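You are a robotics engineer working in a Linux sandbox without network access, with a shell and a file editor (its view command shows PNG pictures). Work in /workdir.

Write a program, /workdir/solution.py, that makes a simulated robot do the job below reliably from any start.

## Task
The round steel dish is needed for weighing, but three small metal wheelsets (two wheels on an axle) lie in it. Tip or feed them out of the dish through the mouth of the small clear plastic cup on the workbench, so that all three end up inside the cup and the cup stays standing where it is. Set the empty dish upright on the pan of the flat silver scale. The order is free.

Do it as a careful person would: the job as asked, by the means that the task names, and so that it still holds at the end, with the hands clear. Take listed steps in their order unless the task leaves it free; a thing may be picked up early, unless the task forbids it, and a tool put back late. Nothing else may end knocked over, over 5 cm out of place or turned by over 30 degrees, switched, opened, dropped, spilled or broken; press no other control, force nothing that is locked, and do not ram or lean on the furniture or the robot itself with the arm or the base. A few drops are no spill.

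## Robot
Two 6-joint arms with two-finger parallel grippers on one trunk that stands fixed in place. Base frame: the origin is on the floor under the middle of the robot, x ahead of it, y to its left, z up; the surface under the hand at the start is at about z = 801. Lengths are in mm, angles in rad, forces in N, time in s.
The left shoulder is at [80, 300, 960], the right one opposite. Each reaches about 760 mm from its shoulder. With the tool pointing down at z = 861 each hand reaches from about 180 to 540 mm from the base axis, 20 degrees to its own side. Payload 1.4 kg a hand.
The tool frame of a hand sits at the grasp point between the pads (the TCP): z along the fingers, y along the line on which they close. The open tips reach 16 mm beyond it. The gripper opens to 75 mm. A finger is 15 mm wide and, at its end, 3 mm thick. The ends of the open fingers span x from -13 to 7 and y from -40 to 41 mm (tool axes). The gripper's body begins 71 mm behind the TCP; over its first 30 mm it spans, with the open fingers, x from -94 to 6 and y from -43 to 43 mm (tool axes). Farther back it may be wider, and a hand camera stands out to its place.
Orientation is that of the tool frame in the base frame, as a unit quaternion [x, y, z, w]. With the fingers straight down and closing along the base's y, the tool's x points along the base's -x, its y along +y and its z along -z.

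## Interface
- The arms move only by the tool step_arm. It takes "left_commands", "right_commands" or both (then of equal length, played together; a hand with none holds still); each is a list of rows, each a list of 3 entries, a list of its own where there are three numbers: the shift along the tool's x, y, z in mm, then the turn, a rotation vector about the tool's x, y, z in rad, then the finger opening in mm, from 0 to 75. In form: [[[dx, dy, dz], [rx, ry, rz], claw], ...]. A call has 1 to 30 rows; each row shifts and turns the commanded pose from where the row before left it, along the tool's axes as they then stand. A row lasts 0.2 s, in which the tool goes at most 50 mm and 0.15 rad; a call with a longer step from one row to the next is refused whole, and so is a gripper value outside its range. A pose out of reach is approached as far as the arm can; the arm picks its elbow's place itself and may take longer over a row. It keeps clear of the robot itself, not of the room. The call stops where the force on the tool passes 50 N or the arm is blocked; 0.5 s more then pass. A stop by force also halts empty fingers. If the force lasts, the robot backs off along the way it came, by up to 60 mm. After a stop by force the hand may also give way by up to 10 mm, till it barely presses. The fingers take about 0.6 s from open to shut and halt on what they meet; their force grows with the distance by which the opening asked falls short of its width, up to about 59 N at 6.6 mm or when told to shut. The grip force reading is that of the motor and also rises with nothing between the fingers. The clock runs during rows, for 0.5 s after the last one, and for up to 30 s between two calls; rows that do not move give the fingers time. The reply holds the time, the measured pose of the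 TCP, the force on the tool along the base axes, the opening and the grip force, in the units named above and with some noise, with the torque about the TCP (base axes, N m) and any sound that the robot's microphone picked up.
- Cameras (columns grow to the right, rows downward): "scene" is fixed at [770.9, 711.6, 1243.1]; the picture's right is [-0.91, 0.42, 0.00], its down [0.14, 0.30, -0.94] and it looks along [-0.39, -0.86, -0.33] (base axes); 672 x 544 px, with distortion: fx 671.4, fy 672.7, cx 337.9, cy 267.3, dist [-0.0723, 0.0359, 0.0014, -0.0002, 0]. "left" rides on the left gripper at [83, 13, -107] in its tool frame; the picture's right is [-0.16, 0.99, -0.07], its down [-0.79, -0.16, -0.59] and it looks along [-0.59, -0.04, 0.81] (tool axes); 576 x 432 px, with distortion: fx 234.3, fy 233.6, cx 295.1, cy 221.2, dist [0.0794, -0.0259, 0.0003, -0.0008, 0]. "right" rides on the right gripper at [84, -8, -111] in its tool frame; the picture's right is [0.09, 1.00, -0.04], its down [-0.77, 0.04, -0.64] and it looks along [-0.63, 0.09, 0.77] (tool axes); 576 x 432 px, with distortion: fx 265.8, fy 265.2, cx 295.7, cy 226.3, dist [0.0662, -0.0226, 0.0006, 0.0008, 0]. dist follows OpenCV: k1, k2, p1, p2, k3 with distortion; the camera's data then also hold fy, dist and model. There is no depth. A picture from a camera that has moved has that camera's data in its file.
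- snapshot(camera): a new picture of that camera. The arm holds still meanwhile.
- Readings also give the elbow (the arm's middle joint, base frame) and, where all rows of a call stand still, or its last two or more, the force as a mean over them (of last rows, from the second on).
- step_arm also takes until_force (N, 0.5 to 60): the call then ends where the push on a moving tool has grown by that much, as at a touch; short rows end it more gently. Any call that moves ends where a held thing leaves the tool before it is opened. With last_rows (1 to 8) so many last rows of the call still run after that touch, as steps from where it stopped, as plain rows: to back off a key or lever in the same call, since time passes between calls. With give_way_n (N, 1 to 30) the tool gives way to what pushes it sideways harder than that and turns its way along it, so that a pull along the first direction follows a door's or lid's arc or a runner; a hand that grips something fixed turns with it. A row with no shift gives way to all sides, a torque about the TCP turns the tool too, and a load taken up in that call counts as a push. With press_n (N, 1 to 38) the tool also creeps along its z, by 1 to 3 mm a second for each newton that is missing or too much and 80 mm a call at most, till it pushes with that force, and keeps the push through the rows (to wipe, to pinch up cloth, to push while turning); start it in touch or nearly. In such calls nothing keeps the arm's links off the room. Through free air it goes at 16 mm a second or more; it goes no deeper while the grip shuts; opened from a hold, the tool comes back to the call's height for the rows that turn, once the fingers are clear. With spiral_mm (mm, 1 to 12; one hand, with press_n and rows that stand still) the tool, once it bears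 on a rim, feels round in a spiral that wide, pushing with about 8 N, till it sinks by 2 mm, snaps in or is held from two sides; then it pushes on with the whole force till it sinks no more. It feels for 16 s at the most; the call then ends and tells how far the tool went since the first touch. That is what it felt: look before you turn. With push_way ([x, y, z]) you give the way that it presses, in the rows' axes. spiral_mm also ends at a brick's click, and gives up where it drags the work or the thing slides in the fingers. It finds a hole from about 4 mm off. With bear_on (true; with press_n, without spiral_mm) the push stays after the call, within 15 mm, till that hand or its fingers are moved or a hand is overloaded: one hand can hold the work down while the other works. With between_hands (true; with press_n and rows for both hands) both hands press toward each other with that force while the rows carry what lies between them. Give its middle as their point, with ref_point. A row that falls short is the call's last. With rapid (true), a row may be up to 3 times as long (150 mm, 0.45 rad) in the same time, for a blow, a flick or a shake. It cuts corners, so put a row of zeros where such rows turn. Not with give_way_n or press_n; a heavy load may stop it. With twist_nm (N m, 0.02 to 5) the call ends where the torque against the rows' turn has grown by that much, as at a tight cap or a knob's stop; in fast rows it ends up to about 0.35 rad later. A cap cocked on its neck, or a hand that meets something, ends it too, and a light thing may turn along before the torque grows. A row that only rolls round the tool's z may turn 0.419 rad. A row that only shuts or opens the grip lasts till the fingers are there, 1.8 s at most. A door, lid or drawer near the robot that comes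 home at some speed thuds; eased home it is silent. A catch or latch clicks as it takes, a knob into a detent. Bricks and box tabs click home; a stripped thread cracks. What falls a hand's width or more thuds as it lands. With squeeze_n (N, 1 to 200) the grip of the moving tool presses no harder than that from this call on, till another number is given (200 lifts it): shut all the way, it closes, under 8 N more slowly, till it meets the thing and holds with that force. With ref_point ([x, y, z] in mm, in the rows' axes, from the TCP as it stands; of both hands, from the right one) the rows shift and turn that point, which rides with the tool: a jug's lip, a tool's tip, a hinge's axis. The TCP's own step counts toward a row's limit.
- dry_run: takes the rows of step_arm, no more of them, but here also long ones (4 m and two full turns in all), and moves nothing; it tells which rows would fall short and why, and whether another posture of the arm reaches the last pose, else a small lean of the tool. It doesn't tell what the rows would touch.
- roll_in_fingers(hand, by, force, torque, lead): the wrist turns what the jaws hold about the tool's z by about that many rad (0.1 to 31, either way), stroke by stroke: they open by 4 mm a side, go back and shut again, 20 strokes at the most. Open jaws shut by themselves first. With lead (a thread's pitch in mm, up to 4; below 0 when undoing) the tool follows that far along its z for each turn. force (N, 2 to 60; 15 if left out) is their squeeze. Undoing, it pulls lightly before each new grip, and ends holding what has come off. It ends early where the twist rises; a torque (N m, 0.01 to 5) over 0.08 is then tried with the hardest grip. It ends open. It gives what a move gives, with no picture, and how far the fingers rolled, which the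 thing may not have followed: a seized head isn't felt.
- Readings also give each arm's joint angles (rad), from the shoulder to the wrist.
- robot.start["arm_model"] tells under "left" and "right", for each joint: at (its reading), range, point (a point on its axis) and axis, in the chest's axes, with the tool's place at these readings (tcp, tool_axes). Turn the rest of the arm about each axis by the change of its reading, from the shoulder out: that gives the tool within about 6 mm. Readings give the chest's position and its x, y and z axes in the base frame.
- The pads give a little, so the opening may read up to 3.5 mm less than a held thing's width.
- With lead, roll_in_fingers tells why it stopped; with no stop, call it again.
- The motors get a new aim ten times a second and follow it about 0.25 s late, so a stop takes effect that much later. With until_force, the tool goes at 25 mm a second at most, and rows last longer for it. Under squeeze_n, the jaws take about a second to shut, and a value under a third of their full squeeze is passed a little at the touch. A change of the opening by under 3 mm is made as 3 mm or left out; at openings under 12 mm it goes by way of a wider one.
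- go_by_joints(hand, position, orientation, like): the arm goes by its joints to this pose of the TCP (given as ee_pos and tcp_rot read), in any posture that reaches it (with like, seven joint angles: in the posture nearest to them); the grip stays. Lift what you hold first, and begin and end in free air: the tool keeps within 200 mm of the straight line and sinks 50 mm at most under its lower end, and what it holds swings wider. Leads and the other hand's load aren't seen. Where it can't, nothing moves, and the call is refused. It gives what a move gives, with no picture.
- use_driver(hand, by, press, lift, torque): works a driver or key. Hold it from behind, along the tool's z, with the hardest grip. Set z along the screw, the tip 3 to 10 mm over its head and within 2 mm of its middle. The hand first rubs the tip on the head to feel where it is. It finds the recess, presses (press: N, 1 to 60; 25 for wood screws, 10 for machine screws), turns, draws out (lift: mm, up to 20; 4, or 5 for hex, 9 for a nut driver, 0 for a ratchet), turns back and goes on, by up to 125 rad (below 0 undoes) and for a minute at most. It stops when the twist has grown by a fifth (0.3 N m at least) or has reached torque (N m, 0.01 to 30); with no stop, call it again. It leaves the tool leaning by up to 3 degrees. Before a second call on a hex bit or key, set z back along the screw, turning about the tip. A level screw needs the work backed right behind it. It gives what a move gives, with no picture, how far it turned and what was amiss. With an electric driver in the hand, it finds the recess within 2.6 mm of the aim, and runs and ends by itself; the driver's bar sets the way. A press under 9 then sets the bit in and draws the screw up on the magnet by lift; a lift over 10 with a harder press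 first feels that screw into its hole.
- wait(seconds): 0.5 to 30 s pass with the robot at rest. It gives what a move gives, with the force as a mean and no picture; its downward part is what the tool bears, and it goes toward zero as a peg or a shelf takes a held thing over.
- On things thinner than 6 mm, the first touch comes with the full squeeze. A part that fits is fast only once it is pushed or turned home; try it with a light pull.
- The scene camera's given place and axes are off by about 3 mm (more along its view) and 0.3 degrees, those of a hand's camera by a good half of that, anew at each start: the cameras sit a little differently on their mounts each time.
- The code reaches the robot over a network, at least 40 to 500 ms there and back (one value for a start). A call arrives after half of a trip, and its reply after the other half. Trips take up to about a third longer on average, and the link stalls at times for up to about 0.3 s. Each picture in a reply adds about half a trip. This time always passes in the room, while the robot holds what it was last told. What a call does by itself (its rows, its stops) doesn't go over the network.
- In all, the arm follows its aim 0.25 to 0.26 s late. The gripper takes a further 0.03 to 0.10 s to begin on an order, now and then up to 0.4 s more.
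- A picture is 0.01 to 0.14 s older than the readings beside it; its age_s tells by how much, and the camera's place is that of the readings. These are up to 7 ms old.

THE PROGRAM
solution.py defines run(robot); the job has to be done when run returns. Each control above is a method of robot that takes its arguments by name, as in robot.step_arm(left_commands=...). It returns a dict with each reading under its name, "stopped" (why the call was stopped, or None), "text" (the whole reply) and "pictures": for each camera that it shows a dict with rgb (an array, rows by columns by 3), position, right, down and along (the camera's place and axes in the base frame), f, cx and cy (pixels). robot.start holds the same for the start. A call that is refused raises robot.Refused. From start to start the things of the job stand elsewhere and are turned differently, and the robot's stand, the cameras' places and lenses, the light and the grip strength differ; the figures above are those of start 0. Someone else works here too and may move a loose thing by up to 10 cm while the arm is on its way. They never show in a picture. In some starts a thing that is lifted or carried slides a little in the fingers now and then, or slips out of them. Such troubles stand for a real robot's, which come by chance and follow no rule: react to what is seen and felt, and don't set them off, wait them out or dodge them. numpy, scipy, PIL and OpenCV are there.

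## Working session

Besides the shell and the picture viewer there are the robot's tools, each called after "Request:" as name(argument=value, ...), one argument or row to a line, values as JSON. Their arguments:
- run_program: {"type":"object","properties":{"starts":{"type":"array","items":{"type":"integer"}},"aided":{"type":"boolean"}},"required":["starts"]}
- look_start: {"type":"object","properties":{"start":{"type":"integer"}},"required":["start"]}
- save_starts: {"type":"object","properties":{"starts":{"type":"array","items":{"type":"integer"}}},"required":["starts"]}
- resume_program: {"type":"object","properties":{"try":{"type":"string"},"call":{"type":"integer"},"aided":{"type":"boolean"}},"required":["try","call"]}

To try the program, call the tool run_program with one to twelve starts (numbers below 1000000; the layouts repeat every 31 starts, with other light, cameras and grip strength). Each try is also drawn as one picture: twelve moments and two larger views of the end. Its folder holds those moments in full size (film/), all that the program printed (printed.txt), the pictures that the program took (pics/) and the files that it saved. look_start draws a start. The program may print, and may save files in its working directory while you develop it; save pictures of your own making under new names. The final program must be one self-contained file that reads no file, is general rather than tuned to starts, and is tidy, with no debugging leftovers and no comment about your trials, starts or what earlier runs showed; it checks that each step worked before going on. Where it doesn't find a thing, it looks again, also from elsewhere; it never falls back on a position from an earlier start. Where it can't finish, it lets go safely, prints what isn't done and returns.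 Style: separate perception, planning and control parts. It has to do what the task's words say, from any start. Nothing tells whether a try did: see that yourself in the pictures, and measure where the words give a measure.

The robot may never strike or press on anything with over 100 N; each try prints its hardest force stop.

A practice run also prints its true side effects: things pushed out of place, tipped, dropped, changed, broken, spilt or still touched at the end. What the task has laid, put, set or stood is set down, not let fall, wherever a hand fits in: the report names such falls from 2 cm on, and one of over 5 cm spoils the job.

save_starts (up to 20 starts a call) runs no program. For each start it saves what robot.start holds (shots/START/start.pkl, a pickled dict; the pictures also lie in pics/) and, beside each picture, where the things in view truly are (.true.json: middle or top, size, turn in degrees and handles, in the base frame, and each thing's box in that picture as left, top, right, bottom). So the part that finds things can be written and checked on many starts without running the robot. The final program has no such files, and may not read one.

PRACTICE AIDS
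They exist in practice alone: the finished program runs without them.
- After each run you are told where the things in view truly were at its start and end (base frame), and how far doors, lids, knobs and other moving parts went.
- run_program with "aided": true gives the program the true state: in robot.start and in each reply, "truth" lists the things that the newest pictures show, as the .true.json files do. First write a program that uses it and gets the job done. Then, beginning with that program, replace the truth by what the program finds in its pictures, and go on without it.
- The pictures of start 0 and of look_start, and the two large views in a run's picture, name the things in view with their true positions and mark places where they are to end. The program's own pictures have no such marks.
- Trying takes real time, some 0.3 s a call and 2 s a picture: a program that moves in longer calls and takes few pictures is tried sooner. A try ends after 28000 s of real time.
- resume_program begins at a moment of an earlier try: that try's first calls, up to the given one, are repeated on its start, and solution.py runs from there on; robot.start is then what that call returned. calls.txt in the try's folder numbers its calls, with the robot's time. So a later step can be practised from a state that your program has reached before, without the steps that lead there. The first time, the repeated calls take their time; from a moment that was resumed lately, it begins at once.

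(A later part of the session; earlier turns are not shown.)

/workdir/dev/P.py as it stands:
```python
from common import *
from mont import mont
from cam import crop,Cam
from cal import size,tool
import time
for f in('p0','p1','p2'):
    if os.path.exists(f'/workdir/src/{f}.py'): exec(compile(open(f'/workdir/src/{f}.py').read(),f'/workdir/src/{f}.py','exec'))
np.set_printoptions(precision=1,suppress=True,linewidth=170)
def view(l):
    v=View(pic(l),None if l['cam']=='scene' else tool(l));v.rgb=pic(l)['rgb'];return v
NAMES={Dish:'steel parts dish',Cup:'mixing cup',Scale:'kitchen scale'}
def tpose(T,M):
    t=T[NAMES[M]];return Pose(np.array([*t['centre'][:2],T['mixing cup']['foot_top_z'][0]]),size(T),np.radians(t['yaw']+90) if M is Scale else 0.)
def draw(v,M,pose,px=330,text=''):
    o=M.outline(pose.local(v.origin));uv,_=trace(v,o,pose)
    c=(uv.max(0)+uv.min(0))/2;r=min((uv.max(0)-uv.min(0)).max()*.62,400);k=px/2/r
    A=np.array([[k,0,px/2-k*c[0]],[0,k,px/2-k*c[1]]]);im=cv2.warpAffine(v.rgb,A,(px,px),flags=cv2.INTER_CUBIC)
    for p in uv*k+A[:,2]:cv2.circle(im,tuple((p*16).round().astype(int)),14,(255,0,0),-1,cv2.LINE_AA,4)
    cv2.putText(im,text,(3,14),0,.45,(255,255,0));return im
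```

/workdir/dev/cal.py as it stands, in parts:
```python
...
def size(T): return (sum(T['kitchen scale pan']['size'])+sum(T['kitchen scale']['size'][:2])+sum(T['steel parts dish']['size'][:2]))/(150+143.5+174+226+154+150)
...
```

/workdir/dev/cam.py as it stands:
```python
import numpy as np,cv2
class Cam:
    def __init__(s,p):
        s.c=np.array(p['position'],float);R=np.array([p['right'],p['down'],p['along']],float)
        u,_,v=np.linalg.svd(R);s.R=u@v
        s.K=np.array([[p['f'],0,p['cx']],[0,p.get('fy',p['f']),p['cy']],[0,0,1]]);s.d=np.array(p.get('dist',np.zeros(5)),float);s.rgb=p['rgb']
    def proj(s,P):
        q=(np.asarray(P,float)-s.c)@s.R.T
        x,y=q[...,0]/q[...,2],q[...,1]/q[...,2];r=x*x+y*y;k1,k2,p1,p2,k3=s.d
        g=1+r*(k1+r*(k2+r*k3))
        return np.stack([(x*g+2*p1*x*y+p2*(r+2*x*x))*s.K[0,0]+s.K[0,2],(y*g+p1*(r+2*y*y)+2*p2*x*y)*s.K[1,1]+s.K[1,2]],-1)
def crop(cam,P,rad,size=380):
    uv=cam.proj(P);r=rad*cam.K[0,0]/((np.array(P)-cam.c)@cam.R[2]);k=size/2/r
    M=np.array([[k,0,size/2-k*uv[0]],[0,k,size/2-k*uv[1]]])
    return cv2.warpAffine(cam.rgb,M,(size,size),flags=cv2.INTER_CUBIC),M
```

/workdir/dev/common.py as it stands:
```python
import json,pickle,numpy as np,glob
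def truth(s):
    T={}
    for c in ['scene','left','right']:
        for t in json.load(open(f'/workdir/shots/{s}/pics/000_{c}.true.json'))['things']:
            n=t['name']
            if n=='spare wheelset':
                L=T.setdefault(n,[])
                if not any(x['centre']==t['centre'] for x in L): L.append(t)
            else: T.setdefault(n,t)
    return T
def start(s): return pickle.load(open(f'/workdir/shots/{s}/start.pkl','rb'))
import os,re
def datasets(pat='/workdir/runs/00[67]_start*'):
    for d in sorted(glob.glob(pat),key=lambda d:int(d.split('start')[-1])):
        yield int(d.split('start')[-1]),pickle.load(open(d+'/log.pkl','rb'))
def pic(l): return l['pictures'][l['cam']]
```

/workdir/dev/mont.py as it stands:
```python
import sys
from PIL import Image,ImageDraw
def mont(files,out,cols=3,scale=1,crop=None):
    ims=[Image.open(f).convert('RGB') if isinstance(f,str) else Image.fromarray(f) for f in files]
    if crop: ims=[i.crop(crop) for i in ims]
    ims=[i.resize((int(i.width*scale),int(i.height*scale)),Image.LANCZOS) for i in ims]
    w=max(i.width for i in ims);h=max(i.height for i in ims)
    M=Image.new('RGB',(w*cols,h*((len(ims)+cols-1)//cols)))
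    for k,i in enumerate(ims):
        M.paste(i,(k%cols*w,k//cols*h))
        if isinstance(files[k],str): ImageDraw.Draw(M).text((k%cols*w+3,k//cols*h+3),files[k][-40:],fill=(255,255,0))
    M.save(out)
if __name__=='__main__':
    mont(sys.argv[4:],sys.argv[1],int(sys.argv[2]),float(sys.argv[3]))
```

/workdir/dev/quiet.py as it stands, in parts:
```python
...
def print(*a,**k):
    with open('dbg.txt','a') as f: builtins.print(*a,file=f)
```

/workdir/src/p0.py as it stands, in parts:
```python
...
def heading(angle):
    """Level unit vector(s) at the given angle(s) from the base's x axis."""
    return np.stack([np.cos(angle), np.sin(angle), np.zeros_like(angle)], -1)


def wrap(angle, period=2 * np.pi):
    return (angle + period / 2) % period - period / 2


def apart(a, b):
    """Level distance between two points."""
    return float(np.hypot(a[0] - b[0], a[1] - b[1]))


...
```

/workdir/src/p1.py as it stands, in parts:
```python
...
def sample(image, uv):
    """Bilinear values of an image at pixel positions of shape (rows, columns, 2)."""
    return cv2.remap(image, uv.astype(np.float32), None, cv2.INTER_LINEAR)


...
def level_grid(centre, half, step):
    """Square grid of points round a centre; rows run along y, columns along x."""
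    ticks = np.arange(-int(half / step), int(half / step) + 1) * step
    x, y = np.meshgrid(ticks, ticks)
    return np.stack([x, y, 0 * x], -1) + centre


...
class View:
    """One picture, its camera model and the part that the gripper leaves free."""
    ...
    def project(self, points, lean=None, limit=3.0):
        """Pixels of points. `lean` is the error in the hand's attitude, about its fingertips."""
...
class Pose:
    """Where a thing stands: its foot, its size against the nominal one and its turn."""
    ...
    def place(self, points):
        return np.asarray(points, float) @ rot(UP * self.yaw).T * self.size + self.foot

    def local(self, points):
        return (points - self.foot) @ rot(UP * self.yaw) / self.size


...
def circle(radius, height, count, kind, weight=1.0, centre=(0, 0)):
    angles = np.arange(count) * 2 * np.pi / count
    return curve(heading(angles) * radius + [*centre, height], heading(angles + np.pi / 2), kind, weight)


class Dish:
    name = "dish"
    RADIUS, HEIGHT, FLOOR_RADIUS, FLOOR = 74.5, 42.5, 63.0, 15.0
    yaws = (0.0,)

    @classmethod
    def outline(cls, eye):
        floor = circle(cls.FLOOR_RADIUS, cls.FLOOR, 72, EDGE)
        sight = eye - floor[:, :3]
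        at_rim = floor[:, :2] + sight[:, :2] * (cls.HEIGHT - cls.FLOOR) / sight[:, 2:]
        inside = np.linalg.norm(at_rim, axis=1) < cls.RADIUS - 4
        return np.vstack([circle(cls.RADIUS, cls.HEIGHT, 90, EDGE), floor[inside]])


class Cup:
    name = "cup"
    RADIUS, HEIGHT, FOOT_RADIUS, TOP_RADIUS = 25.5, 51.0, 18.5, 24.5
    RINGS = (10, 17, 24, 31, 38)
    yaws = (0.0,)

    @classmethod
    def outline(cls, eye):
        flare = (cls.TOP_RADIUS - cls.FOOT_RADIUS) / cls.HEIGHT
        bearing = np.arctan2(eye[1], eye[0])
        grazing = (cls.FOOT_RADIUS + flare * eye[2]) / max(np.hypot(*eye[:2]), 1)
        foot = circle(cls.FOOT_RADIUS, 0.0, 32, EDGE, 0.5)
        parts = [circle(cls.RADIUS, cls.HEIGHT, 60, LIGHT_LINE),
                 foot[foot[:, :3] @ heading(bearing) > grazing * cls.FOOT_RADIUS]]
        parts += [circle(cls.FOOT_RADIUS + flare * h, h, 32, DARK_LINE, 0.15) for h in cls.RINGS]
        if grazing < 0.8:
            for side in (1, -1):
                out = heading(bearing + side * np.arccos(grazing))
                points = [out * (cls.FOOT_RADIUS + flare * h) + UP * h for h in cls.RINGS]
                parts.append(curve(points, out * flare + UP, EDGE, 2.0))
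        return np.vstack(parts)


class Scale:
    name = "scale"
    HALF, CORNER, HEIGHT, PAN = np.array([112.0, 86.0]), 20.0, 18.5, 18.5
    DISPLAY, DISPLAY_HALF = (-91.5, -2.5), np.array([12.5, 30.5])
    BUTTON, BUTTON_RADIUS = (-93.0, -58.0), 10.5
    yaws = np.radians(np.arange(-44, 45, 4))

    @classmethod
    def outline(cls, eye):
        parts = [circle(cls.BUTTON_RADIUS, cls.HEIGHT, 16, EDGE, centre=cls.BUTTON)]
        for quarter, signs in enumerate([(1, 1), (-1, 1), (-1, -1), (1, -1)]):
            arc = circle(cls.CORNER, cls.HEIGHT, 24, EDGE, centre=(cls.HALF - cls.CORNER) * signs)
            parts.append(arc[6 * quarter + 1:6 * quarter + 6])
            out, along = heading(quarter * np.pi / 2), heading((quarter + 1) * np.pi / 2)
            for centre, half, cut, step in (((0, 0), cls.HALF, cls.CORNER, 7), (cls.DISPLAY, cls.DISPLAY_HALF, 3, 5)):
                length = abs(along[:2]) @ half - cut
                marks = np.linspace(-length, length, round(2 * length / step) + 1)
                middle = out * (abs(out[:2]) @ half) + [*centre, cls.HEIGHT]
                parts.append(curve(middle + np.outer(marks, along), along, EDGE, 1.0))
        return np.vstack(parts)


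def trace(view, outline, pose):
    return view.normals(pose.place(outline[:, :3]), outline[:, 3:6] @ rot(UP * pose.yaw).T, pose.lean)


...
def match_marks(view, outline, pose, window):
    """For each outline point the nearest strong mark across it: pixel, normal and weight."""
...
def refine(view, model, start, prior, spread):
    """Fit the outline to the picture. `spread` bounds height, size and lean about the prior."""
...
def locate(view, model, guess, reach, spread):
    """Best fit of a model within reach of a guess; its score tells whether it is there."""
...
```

View /tmp/a.png

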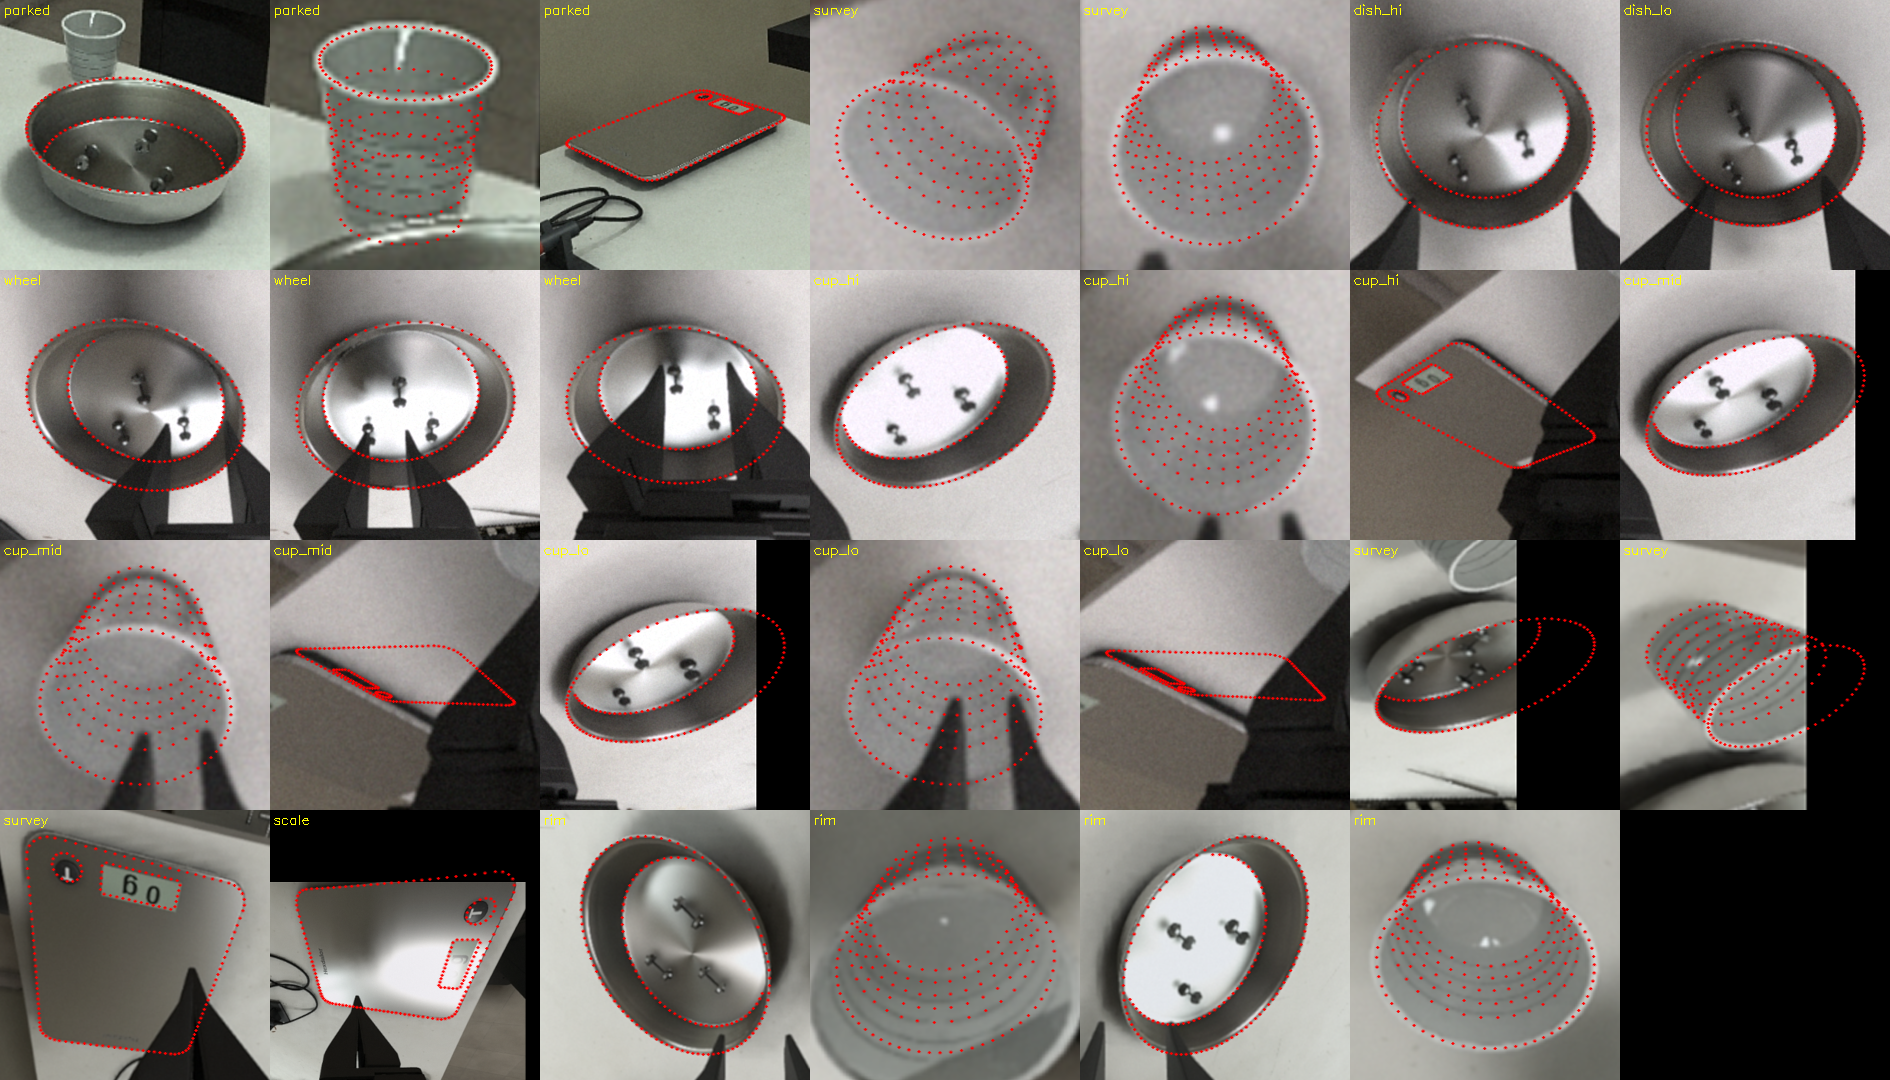

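```bash
cd /workdir/dev; cat > t2.py <<'E'
from P import *
R=pickle.load(open('/tmp/fits.pkl','rb'))
DS=dict(datasets());V={}
def gv(s,i):
    if (s,i) not in V:
        v=view(DS[s]['log'][i]);v.colour=None;V[s,i]=v
    return V[s,i]
def getp(M,names): return np.concatenate([np.atleast_1d(getattr(M,n)).astype(float) for n in names])
def setp(M,names,x):
    k=0
    for n in names:
        m=np.size(getattr(M,n));setattr(M,n,x[k] if m==1 else x[k:k+m].copy());k+=m
for M,names,thr in((Dish,['RADIUS','HEIGHT','FLOOR_RADIUS'],.78),(Cup,['RADIUS','HEIGHT','FOOT_RADIUS','TOP_RADIUS','RINGS'],.6),(Scale,['HALF','CORNER','DISPLAY','DISPLAY_HALF','BUTTON','BUTTON_RADIUS'],.66)):
    F=[[s,i,Pose(**p)] for s,i,c,t,n,vis,p in R if n==M.name and vis>.8 and p['score']>thr and abs(p['foot'][2]-tpose(DS[s]['truth'],M).foot[2])<22]
    for it in range(8):
        x=getp(M,names);H=np.eye(len(x))*.5;b=np.zeros(len(x));dz=[[],[]]
        for f in F:
            v=gv(f[0],f[1]);g=tpose(DS[f[0]]['truth'],M)
            p=f[2]=refine(v,M,f[2],g,(6,1e-4,.05));del v.strokes;dz[v.on_hand].append(p.foot[2]-g.foot[2])
            eye=p.local(v.origin);o=M.outline(eye);m,n,w=match_marks(v,o,p,2);h=trace(v,o,p)[0];e=((m-h)*n).sum(1);w=w/(1+e*e)
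            J=[]
            for d in np.eye(len(x))*1e-4:
                setp(M,names,x+d);o2=M.outline(eye)
                J.append(((trace(v,o2,p)[0]-h)*n).sum(1)/1e-4 if len(o2)==len(o) else 0*e)
            setp(M,names,x)
            for d in np.eye(6)*1e-4:
                J.append(((trace(v,o,Pose(p.foot+d[:3],p.size,p.yaw+d[3],p.lean+d[4:]))[0]-h)*n).sum(1)/1e-4)
            J=np.array(J);A=(J*w)@J.T;c=J@(w*e);k=len(x)
            fi=np.array([1e3,1e3,6 if v.on_hand else 3,1 if M is Scale else 1e-5]+[.05 if v.on_hand else 1e-5]*2)**-2.
            A[k:,k:]+=np.diag(fi);c[k:]+=fi*np.r_[g.foot-p.foot,g.yaw-p.yaw,-np.array(p.lean)]
            S=A[:k,k:]@np.linalg.inv(A[k:,k:]);H+=A[:k,:k]-S@A[k:,:k];b+=c[:k]-S@c[k:]
        x=x+np.linalg.solve(H,b);setp(M,names,x)
        if it in(0,3,7):print(M.name,len(F),x,[('%.1f+-%.1f'%(np.median(d),np.std(d))) for d in dz],np.percentile([f[2].score*100 for f in F],[0,10,50]))
    pickle.dump([(s,i,p.__dict__) for s,i,p in F],open(f'/tmp/{M.name}.pkl','wb'))
E
time python t2.py
```

```text
dish 107 [75.9 44.  64.5] ['8.4+-4.6', '5.4+-4.1'] [79.1 84.3 91.6]
dish 107 [75.9 44.5 64.6] ['-0.2+-4.6', '0.1+-3.6'] [78.2 83.5 91. ]
dish 107 [75.9 44.5 64.6] ['-0.1+-4.6', '0.1+-3.6'] [78.1 83.5 91.1]
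cup 129 [26.1 50.7 19.1 25.   9.4 17.2 23.3 29.9 36.7] ['2.6+-2.5', '3.7+-3.5'] [61.2 68.2 76.8]
cup 129 [26.2 50.1 19.5 25.6  8.5 17.8 20.4 26.9 34.2] ['-1.5+-2.6', '1.2+-2.9'] [59.6 68.4 77.6]
cup 129 [26.1 50.1 19.3 26.5  8.5 17.9 17.9 26.3 33.6] ['-2.1+-2.7', '1.5+-3.2'] [59.1 69.2 78.9]
scale 46 [112.7  86.8  20.8 -90.7  -2.   12.2  30.9 -92.9 -58.3  10.5] ['7.3+-7.5', '-1.5+-5.6'] [65.1 70.1 76.7]
scale 46 [112.6  87.1  21.3 -89.1  -0.2  12.3  31.5 -91.2 -57.6  10.2] ['2.8+-8.4', '-2.8+-3.5'] [67.7 78.8 84.9]
scale 46 [112.7  87.3  21.5 -89.1   0.6  12.4  31.2 -89.7 -56.9   9.4] ['2.4+-8.1', '-3.3+-3.3'] [66.6 79.4 87.7]
real	0m53.821s
user	0m52.830s
sys	0m1.144s
```

```bash
cd /workdir/dev; python - <<'E'
p='/workdir/src/p1.py';s=open(p).read()
s=s.replace("74.5, 42.5, 63.0, 15.0","76.0, 44.0, 64.6, 14.5").replace("25.5, 51.0, 18.5, 24.5","26.1, 51.0, 19.3, 26.0").replace("(10, 17, 24, 31, 38)","(9.5, 18.5, 27, 34.5, 42)")
s=s.replace("np.array([112.0, 86.0]), 20.0","np.array([112.6, 87.2]), 21.5").replace("(-91.5, -2.5), np.array([12.5, 30.5])","(-89.0, 0.0), np.array([12.4, 31.2])").replace("(-93.0, -58.0), 10.5","(-89.3, -57.0), 9.5")
open(p,'w').write(s)
E
cat > t3.py <<'E'
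from P import *
DS=dict(datasets())
A=[];B=[]
for s,i,p in pickle.load(open('/tmp/cup.pkl','rb')):
    l=DS[s]['log'][i]
    if l['tag'] not in('cup_mid','cup_lo'):continue
    v=view(l);p=refine(v,Cup,Pose(**p),tpose(DS[s]['truth'],Cup),(8,1e-4,.05));e=p.local(v.origin);b=np.arctan2(e[1],e[0])
    a,h=np.meshgrid(np.linspace(-np.pi/2,1.5*np.pi,800)+b,np.arange(60,-6,-.1))
    g=sample(v.grey,v.project(p.place(heading(a)*(19.3+h*6.7/51)[...,None]+UP*h[...,None]),p.lean));A.append(g-g.mean())
for s,i,p in pickle.load(open('/tmp/scale.pkl','rb')):
    l=DS[s]['log'][i];v=view(l);p=Pose(**p)
    g=sample(v.grey,v.project(p.place(level_grid(UP*18.5,130,.4)),p.lean));B.append(g-g.mean())
n=lambda A,k:np.clip(np.mean(A,0)*k+128,0,255).astype(np.uint8)
a=n(A,600)
for h in range(0,60,10):cv2.putText(a,'-%d'%h,(0,(60-h)*10+4),0,.45,255)
mont([a,n(B,200)],'/tmp/a.png',2)
E
python t3.py
```

```text
(no output)
```

View /tmp/a.png

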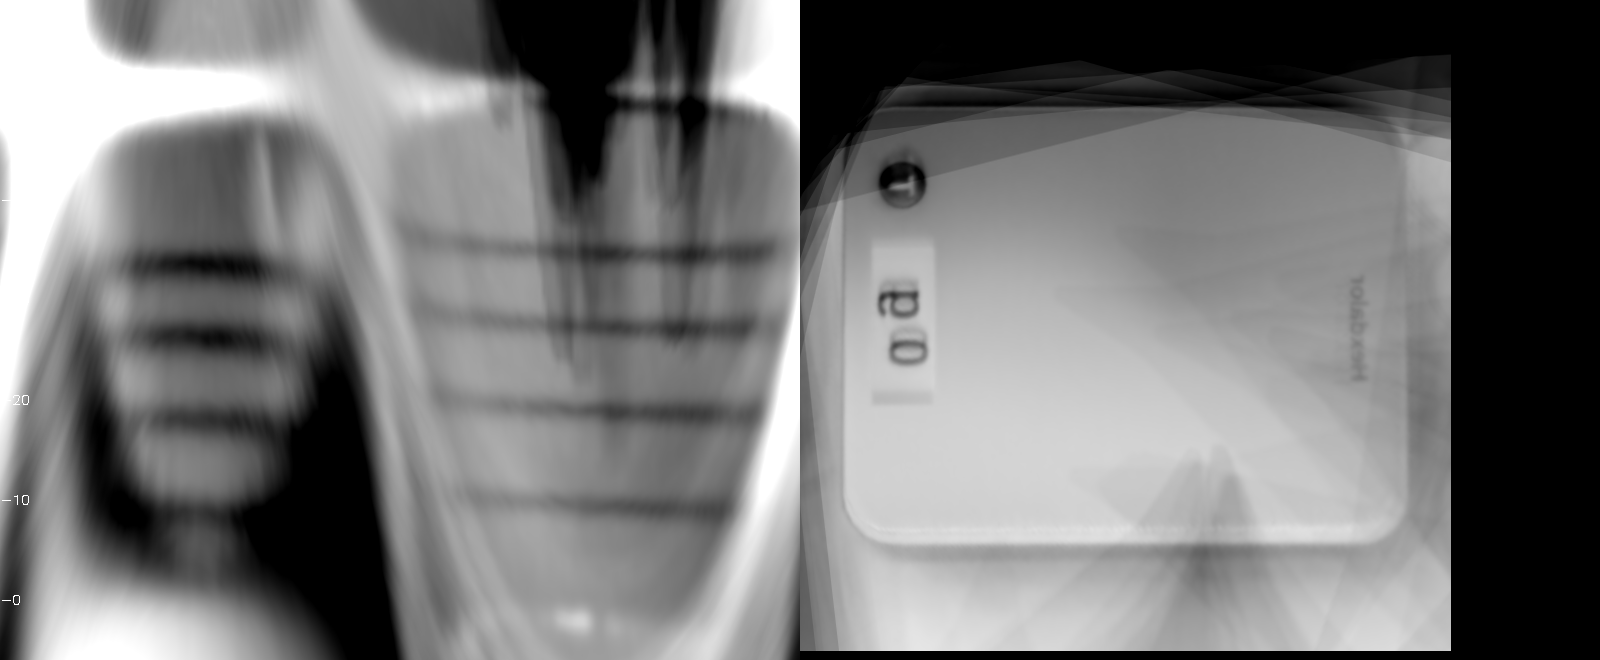

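```bash
cd /workdir/dev; sed -i 's/(9.5, 18.5, 27, 34.5, 42)/(9.3, 18.6, 26.9, 34.2)/; s/DARK_LINE, 0.15/DARK_LINE, 0.4/' ../src/p1.py; sed -i 's/^    F=\[\[s,i/    if M is not Cup:continue\n    F=[[s,i/' t2.py; python t2.py
cat > t4.py <<'E'
from P import *
DS=dict(datasets())
F={}
for M in(Dish,Cup):
    for s,i,p in pickle.load(open(f'/tmp/{M.name}.pkl','rb')):
        l=DS[s]['log'][i];t=l['tag']
        key='L'+M.name if (M is Dish and t in('dish_hi','dish_lo','wheel')) or (M is Cup and t[:3]=='cup') else 'Ldish@cup' if t[:3]=='cup' else 'Rdish' if t=='rim' and M is Dish else 'S'+M.name if t=='parked' else None
        F.setdefault((s,key),[]).append(np.r_[p['foot']-tpose(DS[s]['truth'],M).foot,np.degrees(p['lean'])])
f=lambda a:' '.join('%3.0f'%x for x in a)
for s in DS:
    print('%2d'%s,' | '.join(f(np.mean(F[s,k],0))+' sd'+''.join('%2.0f'%x for x in np.std(F[s,k],0)) if (s,k) in F else '-'*32 for k in('Ldish','Lcup','Ldish@cup','Rdish')),'|',f(F.get((s,'Sdish'),[[]])[0][:3]))
E
python t4.py
```

```text
cup 129 [26.1 50.4 19.3 26.3  8.8 18.2 26.5 33.9] ['-2.6+-2.8', '0.7+-3.1'] [48.5 61.3 71.8]
cup 129 [26.1 50.  19.4 26.7  8.5 17.8 26.2 33.5] ['-2.5+-2.8', '1.5+-2.9'] [49.1 61.6 72.6]
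cup 129 [26.1 50.  19.4 26.7  8.4 17.8 26.1 33.4] ['-2.7+-2.8', '1.4+-2.8'] [49.  61.5 72.7]
 1   1  -1  -2  -1   4 sd 2 1 1 1 0 |   0   3  -2  -1   3 sd 0 0 1 0 0 | -10  12  -1  -0   4 sd 0 0 0 0 0 |   1  -3   1   3   2 sd 0 0 2 0 0 |  -4  -6  -0
 2  -0   1  -2   2   0 sd 1 2 0 0 0 |  -0  -3   1   1  -1 sd 0 1 0 0 0 | -------------------------------- |   3   1   1   0  -0 sd 2 1 1 1 1 | 
 3   4   3   5   0  -2 sd 1 1 2 1 0 |   1  -4   6  -2  -2 sd 0 1 0 0 0 | -------------------------------- |  -5   9   3   1  -0 sd 1 5 0 0 0 |  -1   4  -5
 4  -1   2  -0  -1   2 sd 1 1 1 0 0 |  -1   2   1  -1   1 sd 1 0 0 0 0 | -------------------------------- |   2   4   6   1  -1 sd 3 1 1 1 0 |   5  -8  -4
 5  22 -16  10  -2  -7 sd 0 2 2 0 0 |   4 -19   6  -4  -5 sd 2 1 1 0 0 |   6 -20   5  -4  -5 sd 3 1 1 0 0 |   0  -1  -4  -1   1 sd 1 1 1 0 1 |   4  -1   4
 7  -0   2  -0  -1   4 sd 1 1 0 0 0 |   1   5   1  -1   3 sd 0 0 0 0 0 | -------------------------------- |   6  -9  -3   0   2 sd 3 2 1 0 1 |   4  -2  -9
 8   0  -7  -1  -1  -2 sd 1 2 0 0 0 |  -4 -11   5  -2  -2 sd 0 0 1 0 0 | -------------------------------- |   7  -5  -1  -1   1 sd 5 2 1 1 1 | 
 9   2  -1   1   1  -2 sd 2 2 1 1 0 |   3 -10   5  -1  -4 sd 1 1 0 0 1 | -------------------------------- |   1  -3   1   2   2 sd 3 1 3 1 1 |   0   4   6
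10   1  -3  -2   0  -2 sd 1 2 1 0 0 |   0  -8   3  -1  -3 sd 0 0 1 0 0 |   1  -9   2  -1  -2 sd 1 1 1 0 0 |   1   6   9   2  -2 sd 6 1 1 1 1 |   4  -1   0
12  -1  -3   1  -1  -1 sd 1 1 1 0 0 |  -2  -6   6  -2  -1 sd 0 0 0 0 0 | -------------------------------- | -10  20   8   4  -4 sd 2 5 0 0 0 | 
13  -1   3  -1  -0   1 sd 0 0 0 0 0 |   2   2   2   0   1 sd 0 0 0 0 0 | -------------------------------- |  -0   1  -2  -1   1 sd 0 1 1 1 1 |  -3   1  -1
19  -1  -0   0  -1   2 sd 0 1 0 0 0 |  -1   0   3  -0   1 sd 1 0 0 0 0 | -------------------------------- |   1   5   9   4   1 sd 5 1 4 1 0 | 
28  -0   1   1   0   1 sd 3 3 1 2 1 |  -1  -1   3   1  -1 sd 0 0 0 0 0 |   4  -6  -1   1  -1 sd 0 0 0 0 0 |  -2   8   7   3   0 sd 3 1 2 1 1 | 
29   0   0   1  -1  -1 sd 2 2 0 1 0 |  -1  -4   7  -0  -3 sd 0 0 0 0 0 | -------------------------------- |  10  -7   2  -0   3 sd 0 0 0 0 0 |  -3  -3   3
```

```bash
cd /workdir/dev; sed -i 's/(9.3, 18.6, 26.9, 34.2)/(9.7, 19.1, 27.4, 34.7)/; s/26.1, 51.0, 19.3, 26.0/26.1, 51.3, 19.2, 26.6/; s/circle(cls.FOOT_RADIUS, 0.0, 32/circle(cls.FOOT_RADIUS, 1.0, 32/; s/DARK_LINE, 0.4/DARK_LINE, 0.25/' ../src/p1.py
cat > t5.py <<'E'
from P import *
A=[]
for s in range(31):
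    T=truth(s);S=start(s);v=View(S['pictures']['scene']);z=[t['foot_top_z'][0] for n,t in T.items() if n in NAMES.values()][0]
    G=level_grid(np.array([500,0,z]),450,2.5)[:,60:-50]
    im=sample(S['pictures']['scene']['rgb'],v.project(G)).copy()
    px=lambda p:tuple(((np.array(p[:2])-G[0,0,:2])/2.5).astype(int))
    for n,t in T.items():
        if n=='spare wheelset' or 'size' not in t or 'centre' not in t:continue
        if n in('mixing cup','steel parts dish'):cv2.circle(im,px(t['centre']),int(t['size'][0]/5),(0,255,0),1)
        else:cv2.polylines(im,[np.array([px(p) for p in cv2.boxPoints((t['centre'][:2],t['size'][:2],t['yaw']))])],1,(0,255,0) if 'scale' in n else (255,0,0))
    cv2.putText(im,str(s),(3,14),0,.5,(255,255,0));A.append(im)
mont(A,'/tmp/a.png',8)
E
python t5.py
```

```text
(no output)
```

View /tmp/a.png

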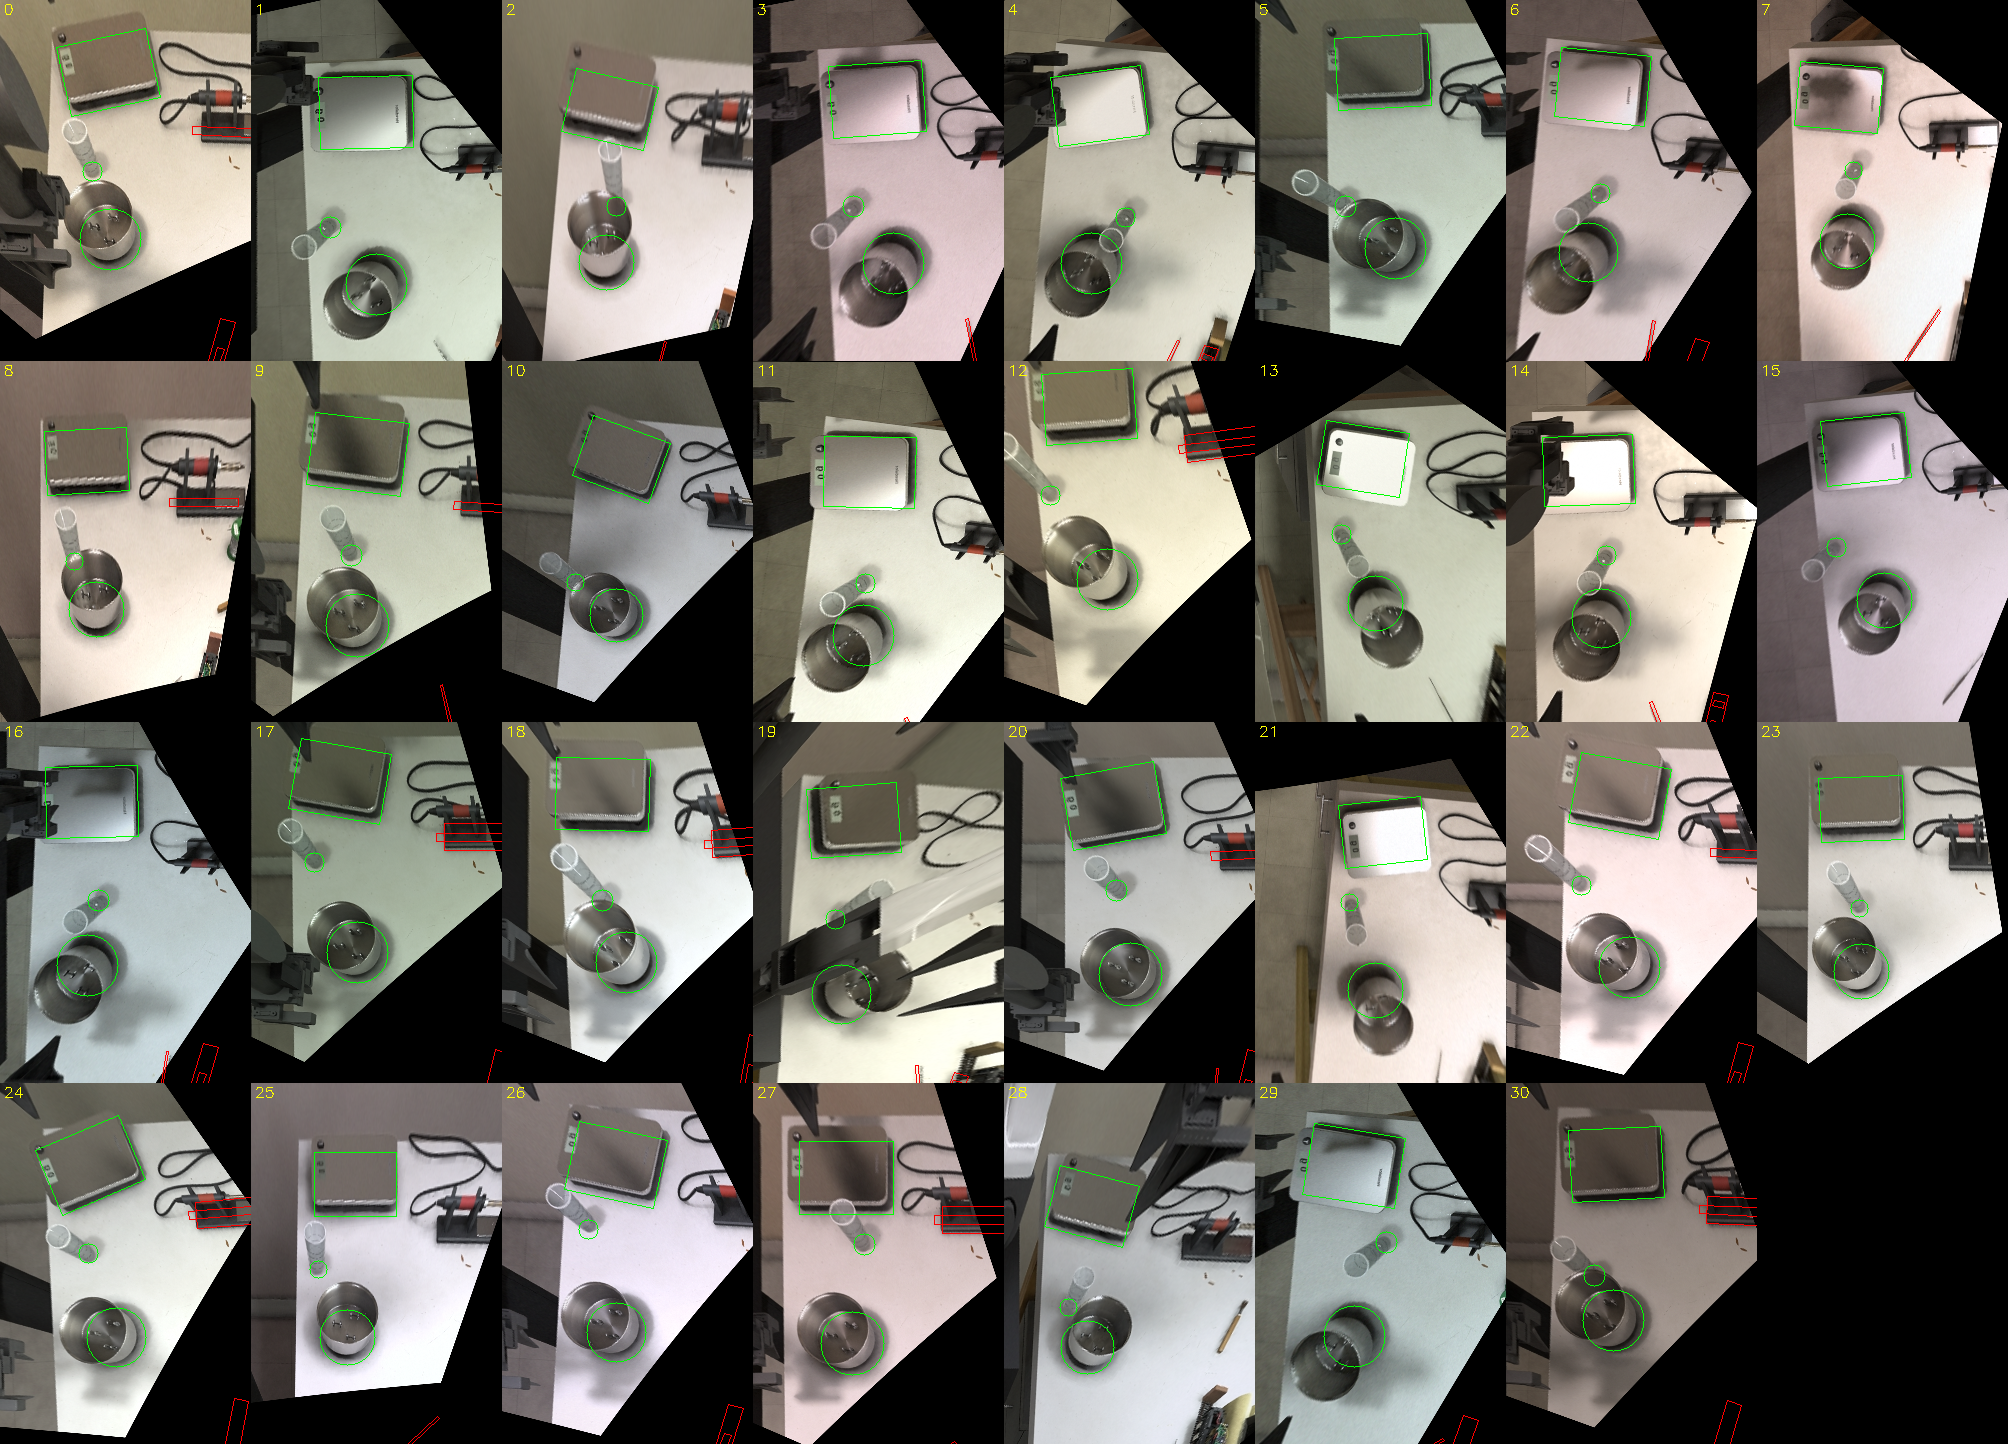

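```bash
cd /workdir/dev; cat > t6.py <<'E'
from P import *
C=[]
for s in range(40):
    S=start(s);v=View(S['pictures']['scene'])
    for a in('left','right'):
        p=np.array(S[a+'_ee_pos']);R=Rotation.from_quat(S[a+'_tcp_rot']).as_matrix();d=(v.origin-p)@R;uv=v.project(p)
        if 60<uv[0]<610 and 80<uv[1]<490:C.append((abs(d)/np.linalg.norm(d)**1.3,s,p,R,d))
A=[]
for ax in(1,0):
  for c,s,p,R,d in sorted(C,key=lambda c:-c[0][ax])[:3]:
    S=start(s);v=View(S['pictures']['scene'])
    X,Z=np.meshgrid(np.arange(-100,50,.3)+(0 if ax else 25),np.arange(-100,40,.3))
    G=np.stack([X,X*0+37.5*np.sign(d[1]),Z] if ax else [X*0+5,X,Z],-1)
    im=(255*(sample(S['pictures']['scene']['rgb'],v.project(G@R.T+p))/255)**.6).astype(np.uint8)
    im[(abs(wrap(X,20))<.4)&(abs(wrap(Z,20))<1.5)]=255,0,0;im[(abs(wrap(X,20))<1.5)&(abs(wrap(Z,20))<.4)]=255,0,0;im[np.hypot(X,Z)<1.5]=0,255,0
    A.append(im)
mont(A,'/tmp/a.png',3)
for s in range(31):
    T=truth(s)
    try:
        d=T['steel parts dish']['centre'];p=T['kitchen scale pan']['top'];c=T['mixing cup']['centre']
        print('%d:R%d L%d c%d d%d'%(s,apart(d,(60,-300)),apart(p,(60,300)),apart(c,(60,300)),apart(d,(60,300))),end='  ')
    except KeyError:pass
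E
python t6.py
```

```text
0:R612 L715 c491 d442  1:R721 L648 c384 d454  2:R645 L636 c486 d411  3:R705 L689 c454 d498  4:R621 L629 c489 d369  5:R679 L743 c434 d506  6:R593 L664 c461 d366  7:R581 L621 c500 d393  8:R607 L625 c410 d402  9:R652 L668 c473 d416  10:R647 L673 c379 d440  11:R677 L651 c463 d421  12:R562 L739 c488 d447  13:R635 L658 c476 d463  14:R622 L601 c471 d393  15:R642 L682 c442 d483  16:R582 L674 c490 d385  17:R588 L709 c498 d440  18:R637 L700 c494 d475  19:R642 L650 c431 d366  20:R662 L695 c535 d472  21:R681 L673 c481 d447  22:R644 L714 c473 d468  23:R619 L678 c485 d419  24:R648 L671 c483 d445  25:R617 L648 c418 d397  26:R636 L699 c523 d444  27:R633 L644 c543 d400  28:R617 L575 c355 d359  29:R620 L674 c586 d406  30:R602 L699 c450 d437  
```

View /tmp/a.png

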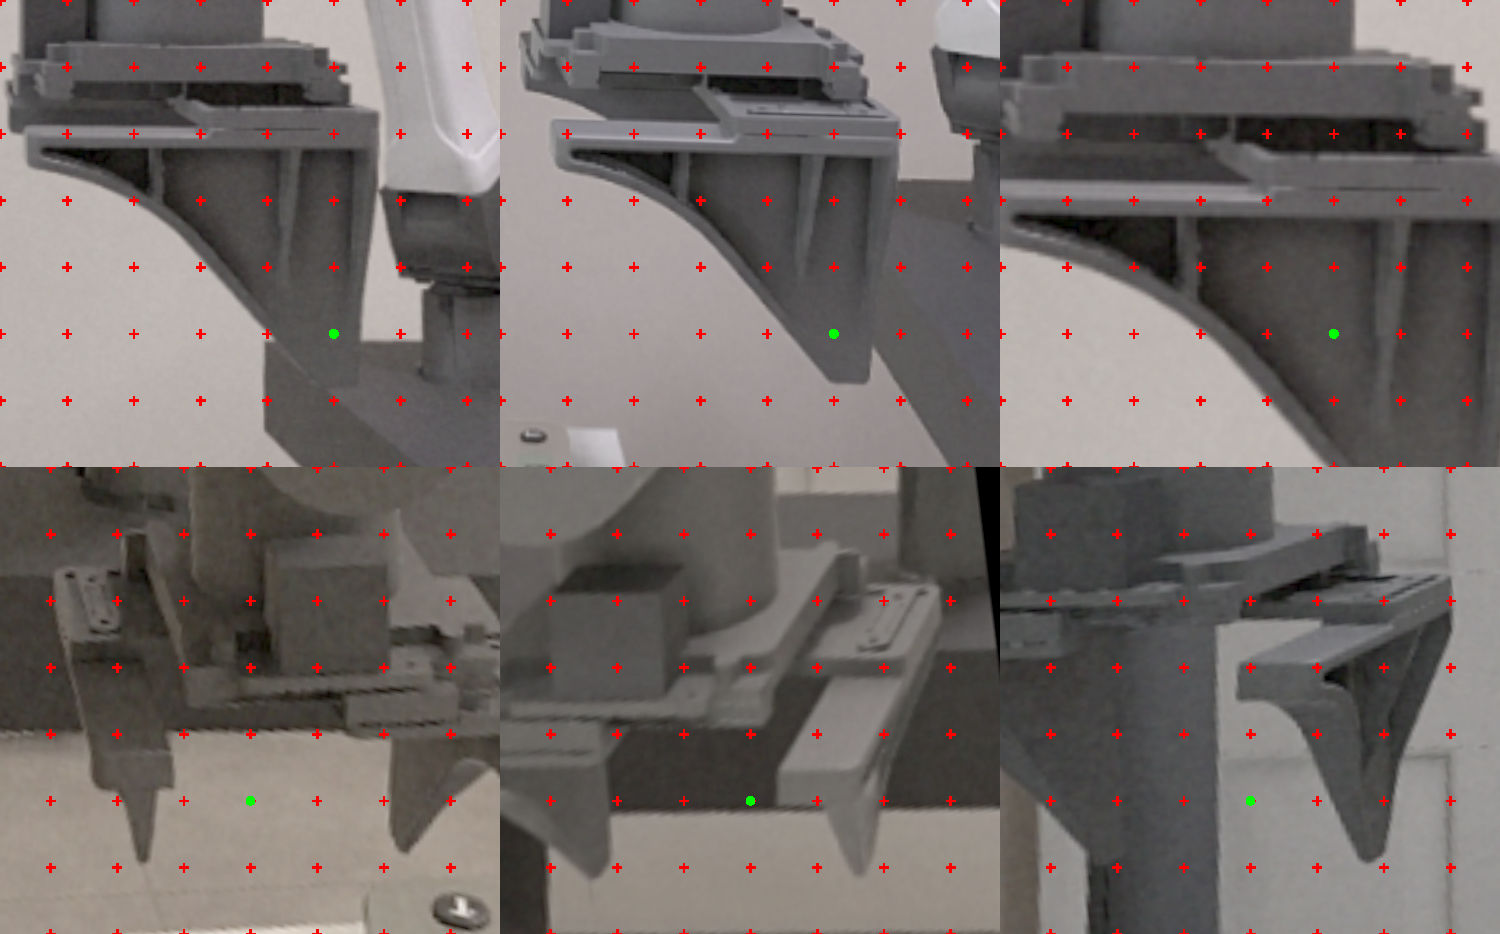

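```bash
cd /workdir/dev; cat > t7.py <<'E'
from P import *
A=[];OUT=[]
for s,D in datasets():
    g=tpose(D['truth'],Dish)
    for i,l in enumerate(D['log']):
        if l['tag'] not in('dish_hi','dish_lo','wheel'):continue
        v=view(l);p=locate(v,Dish,g,40,(8,.001,.045));OUT.append((s,i,p.__dict__))
        if l['tag']=='dish_lo' or i==6:
            im=sample(v.rgb,v.project(p.place(level_grid(UP*20,62,.45)),p.lean)).copy();cv2.putText(im,'%d %.2f'%(s,p.score),(3,14),0,.5,(255,255,0));A.append(im)
pickle.dump(OUT,open('/tmp/dishfits.pkl','wb'));print(sorted(round(p['score'],2) for s,i,p in OUT)[:12])
mont(A,'/tmp/a.png',7)
E
python t7.py
```

```text
[0.62, 0.77, 0.84, 0.84, 0.84, 0.85, 0.85, 0.85, 0.85, 0.85, 0.86, 0.86]
```

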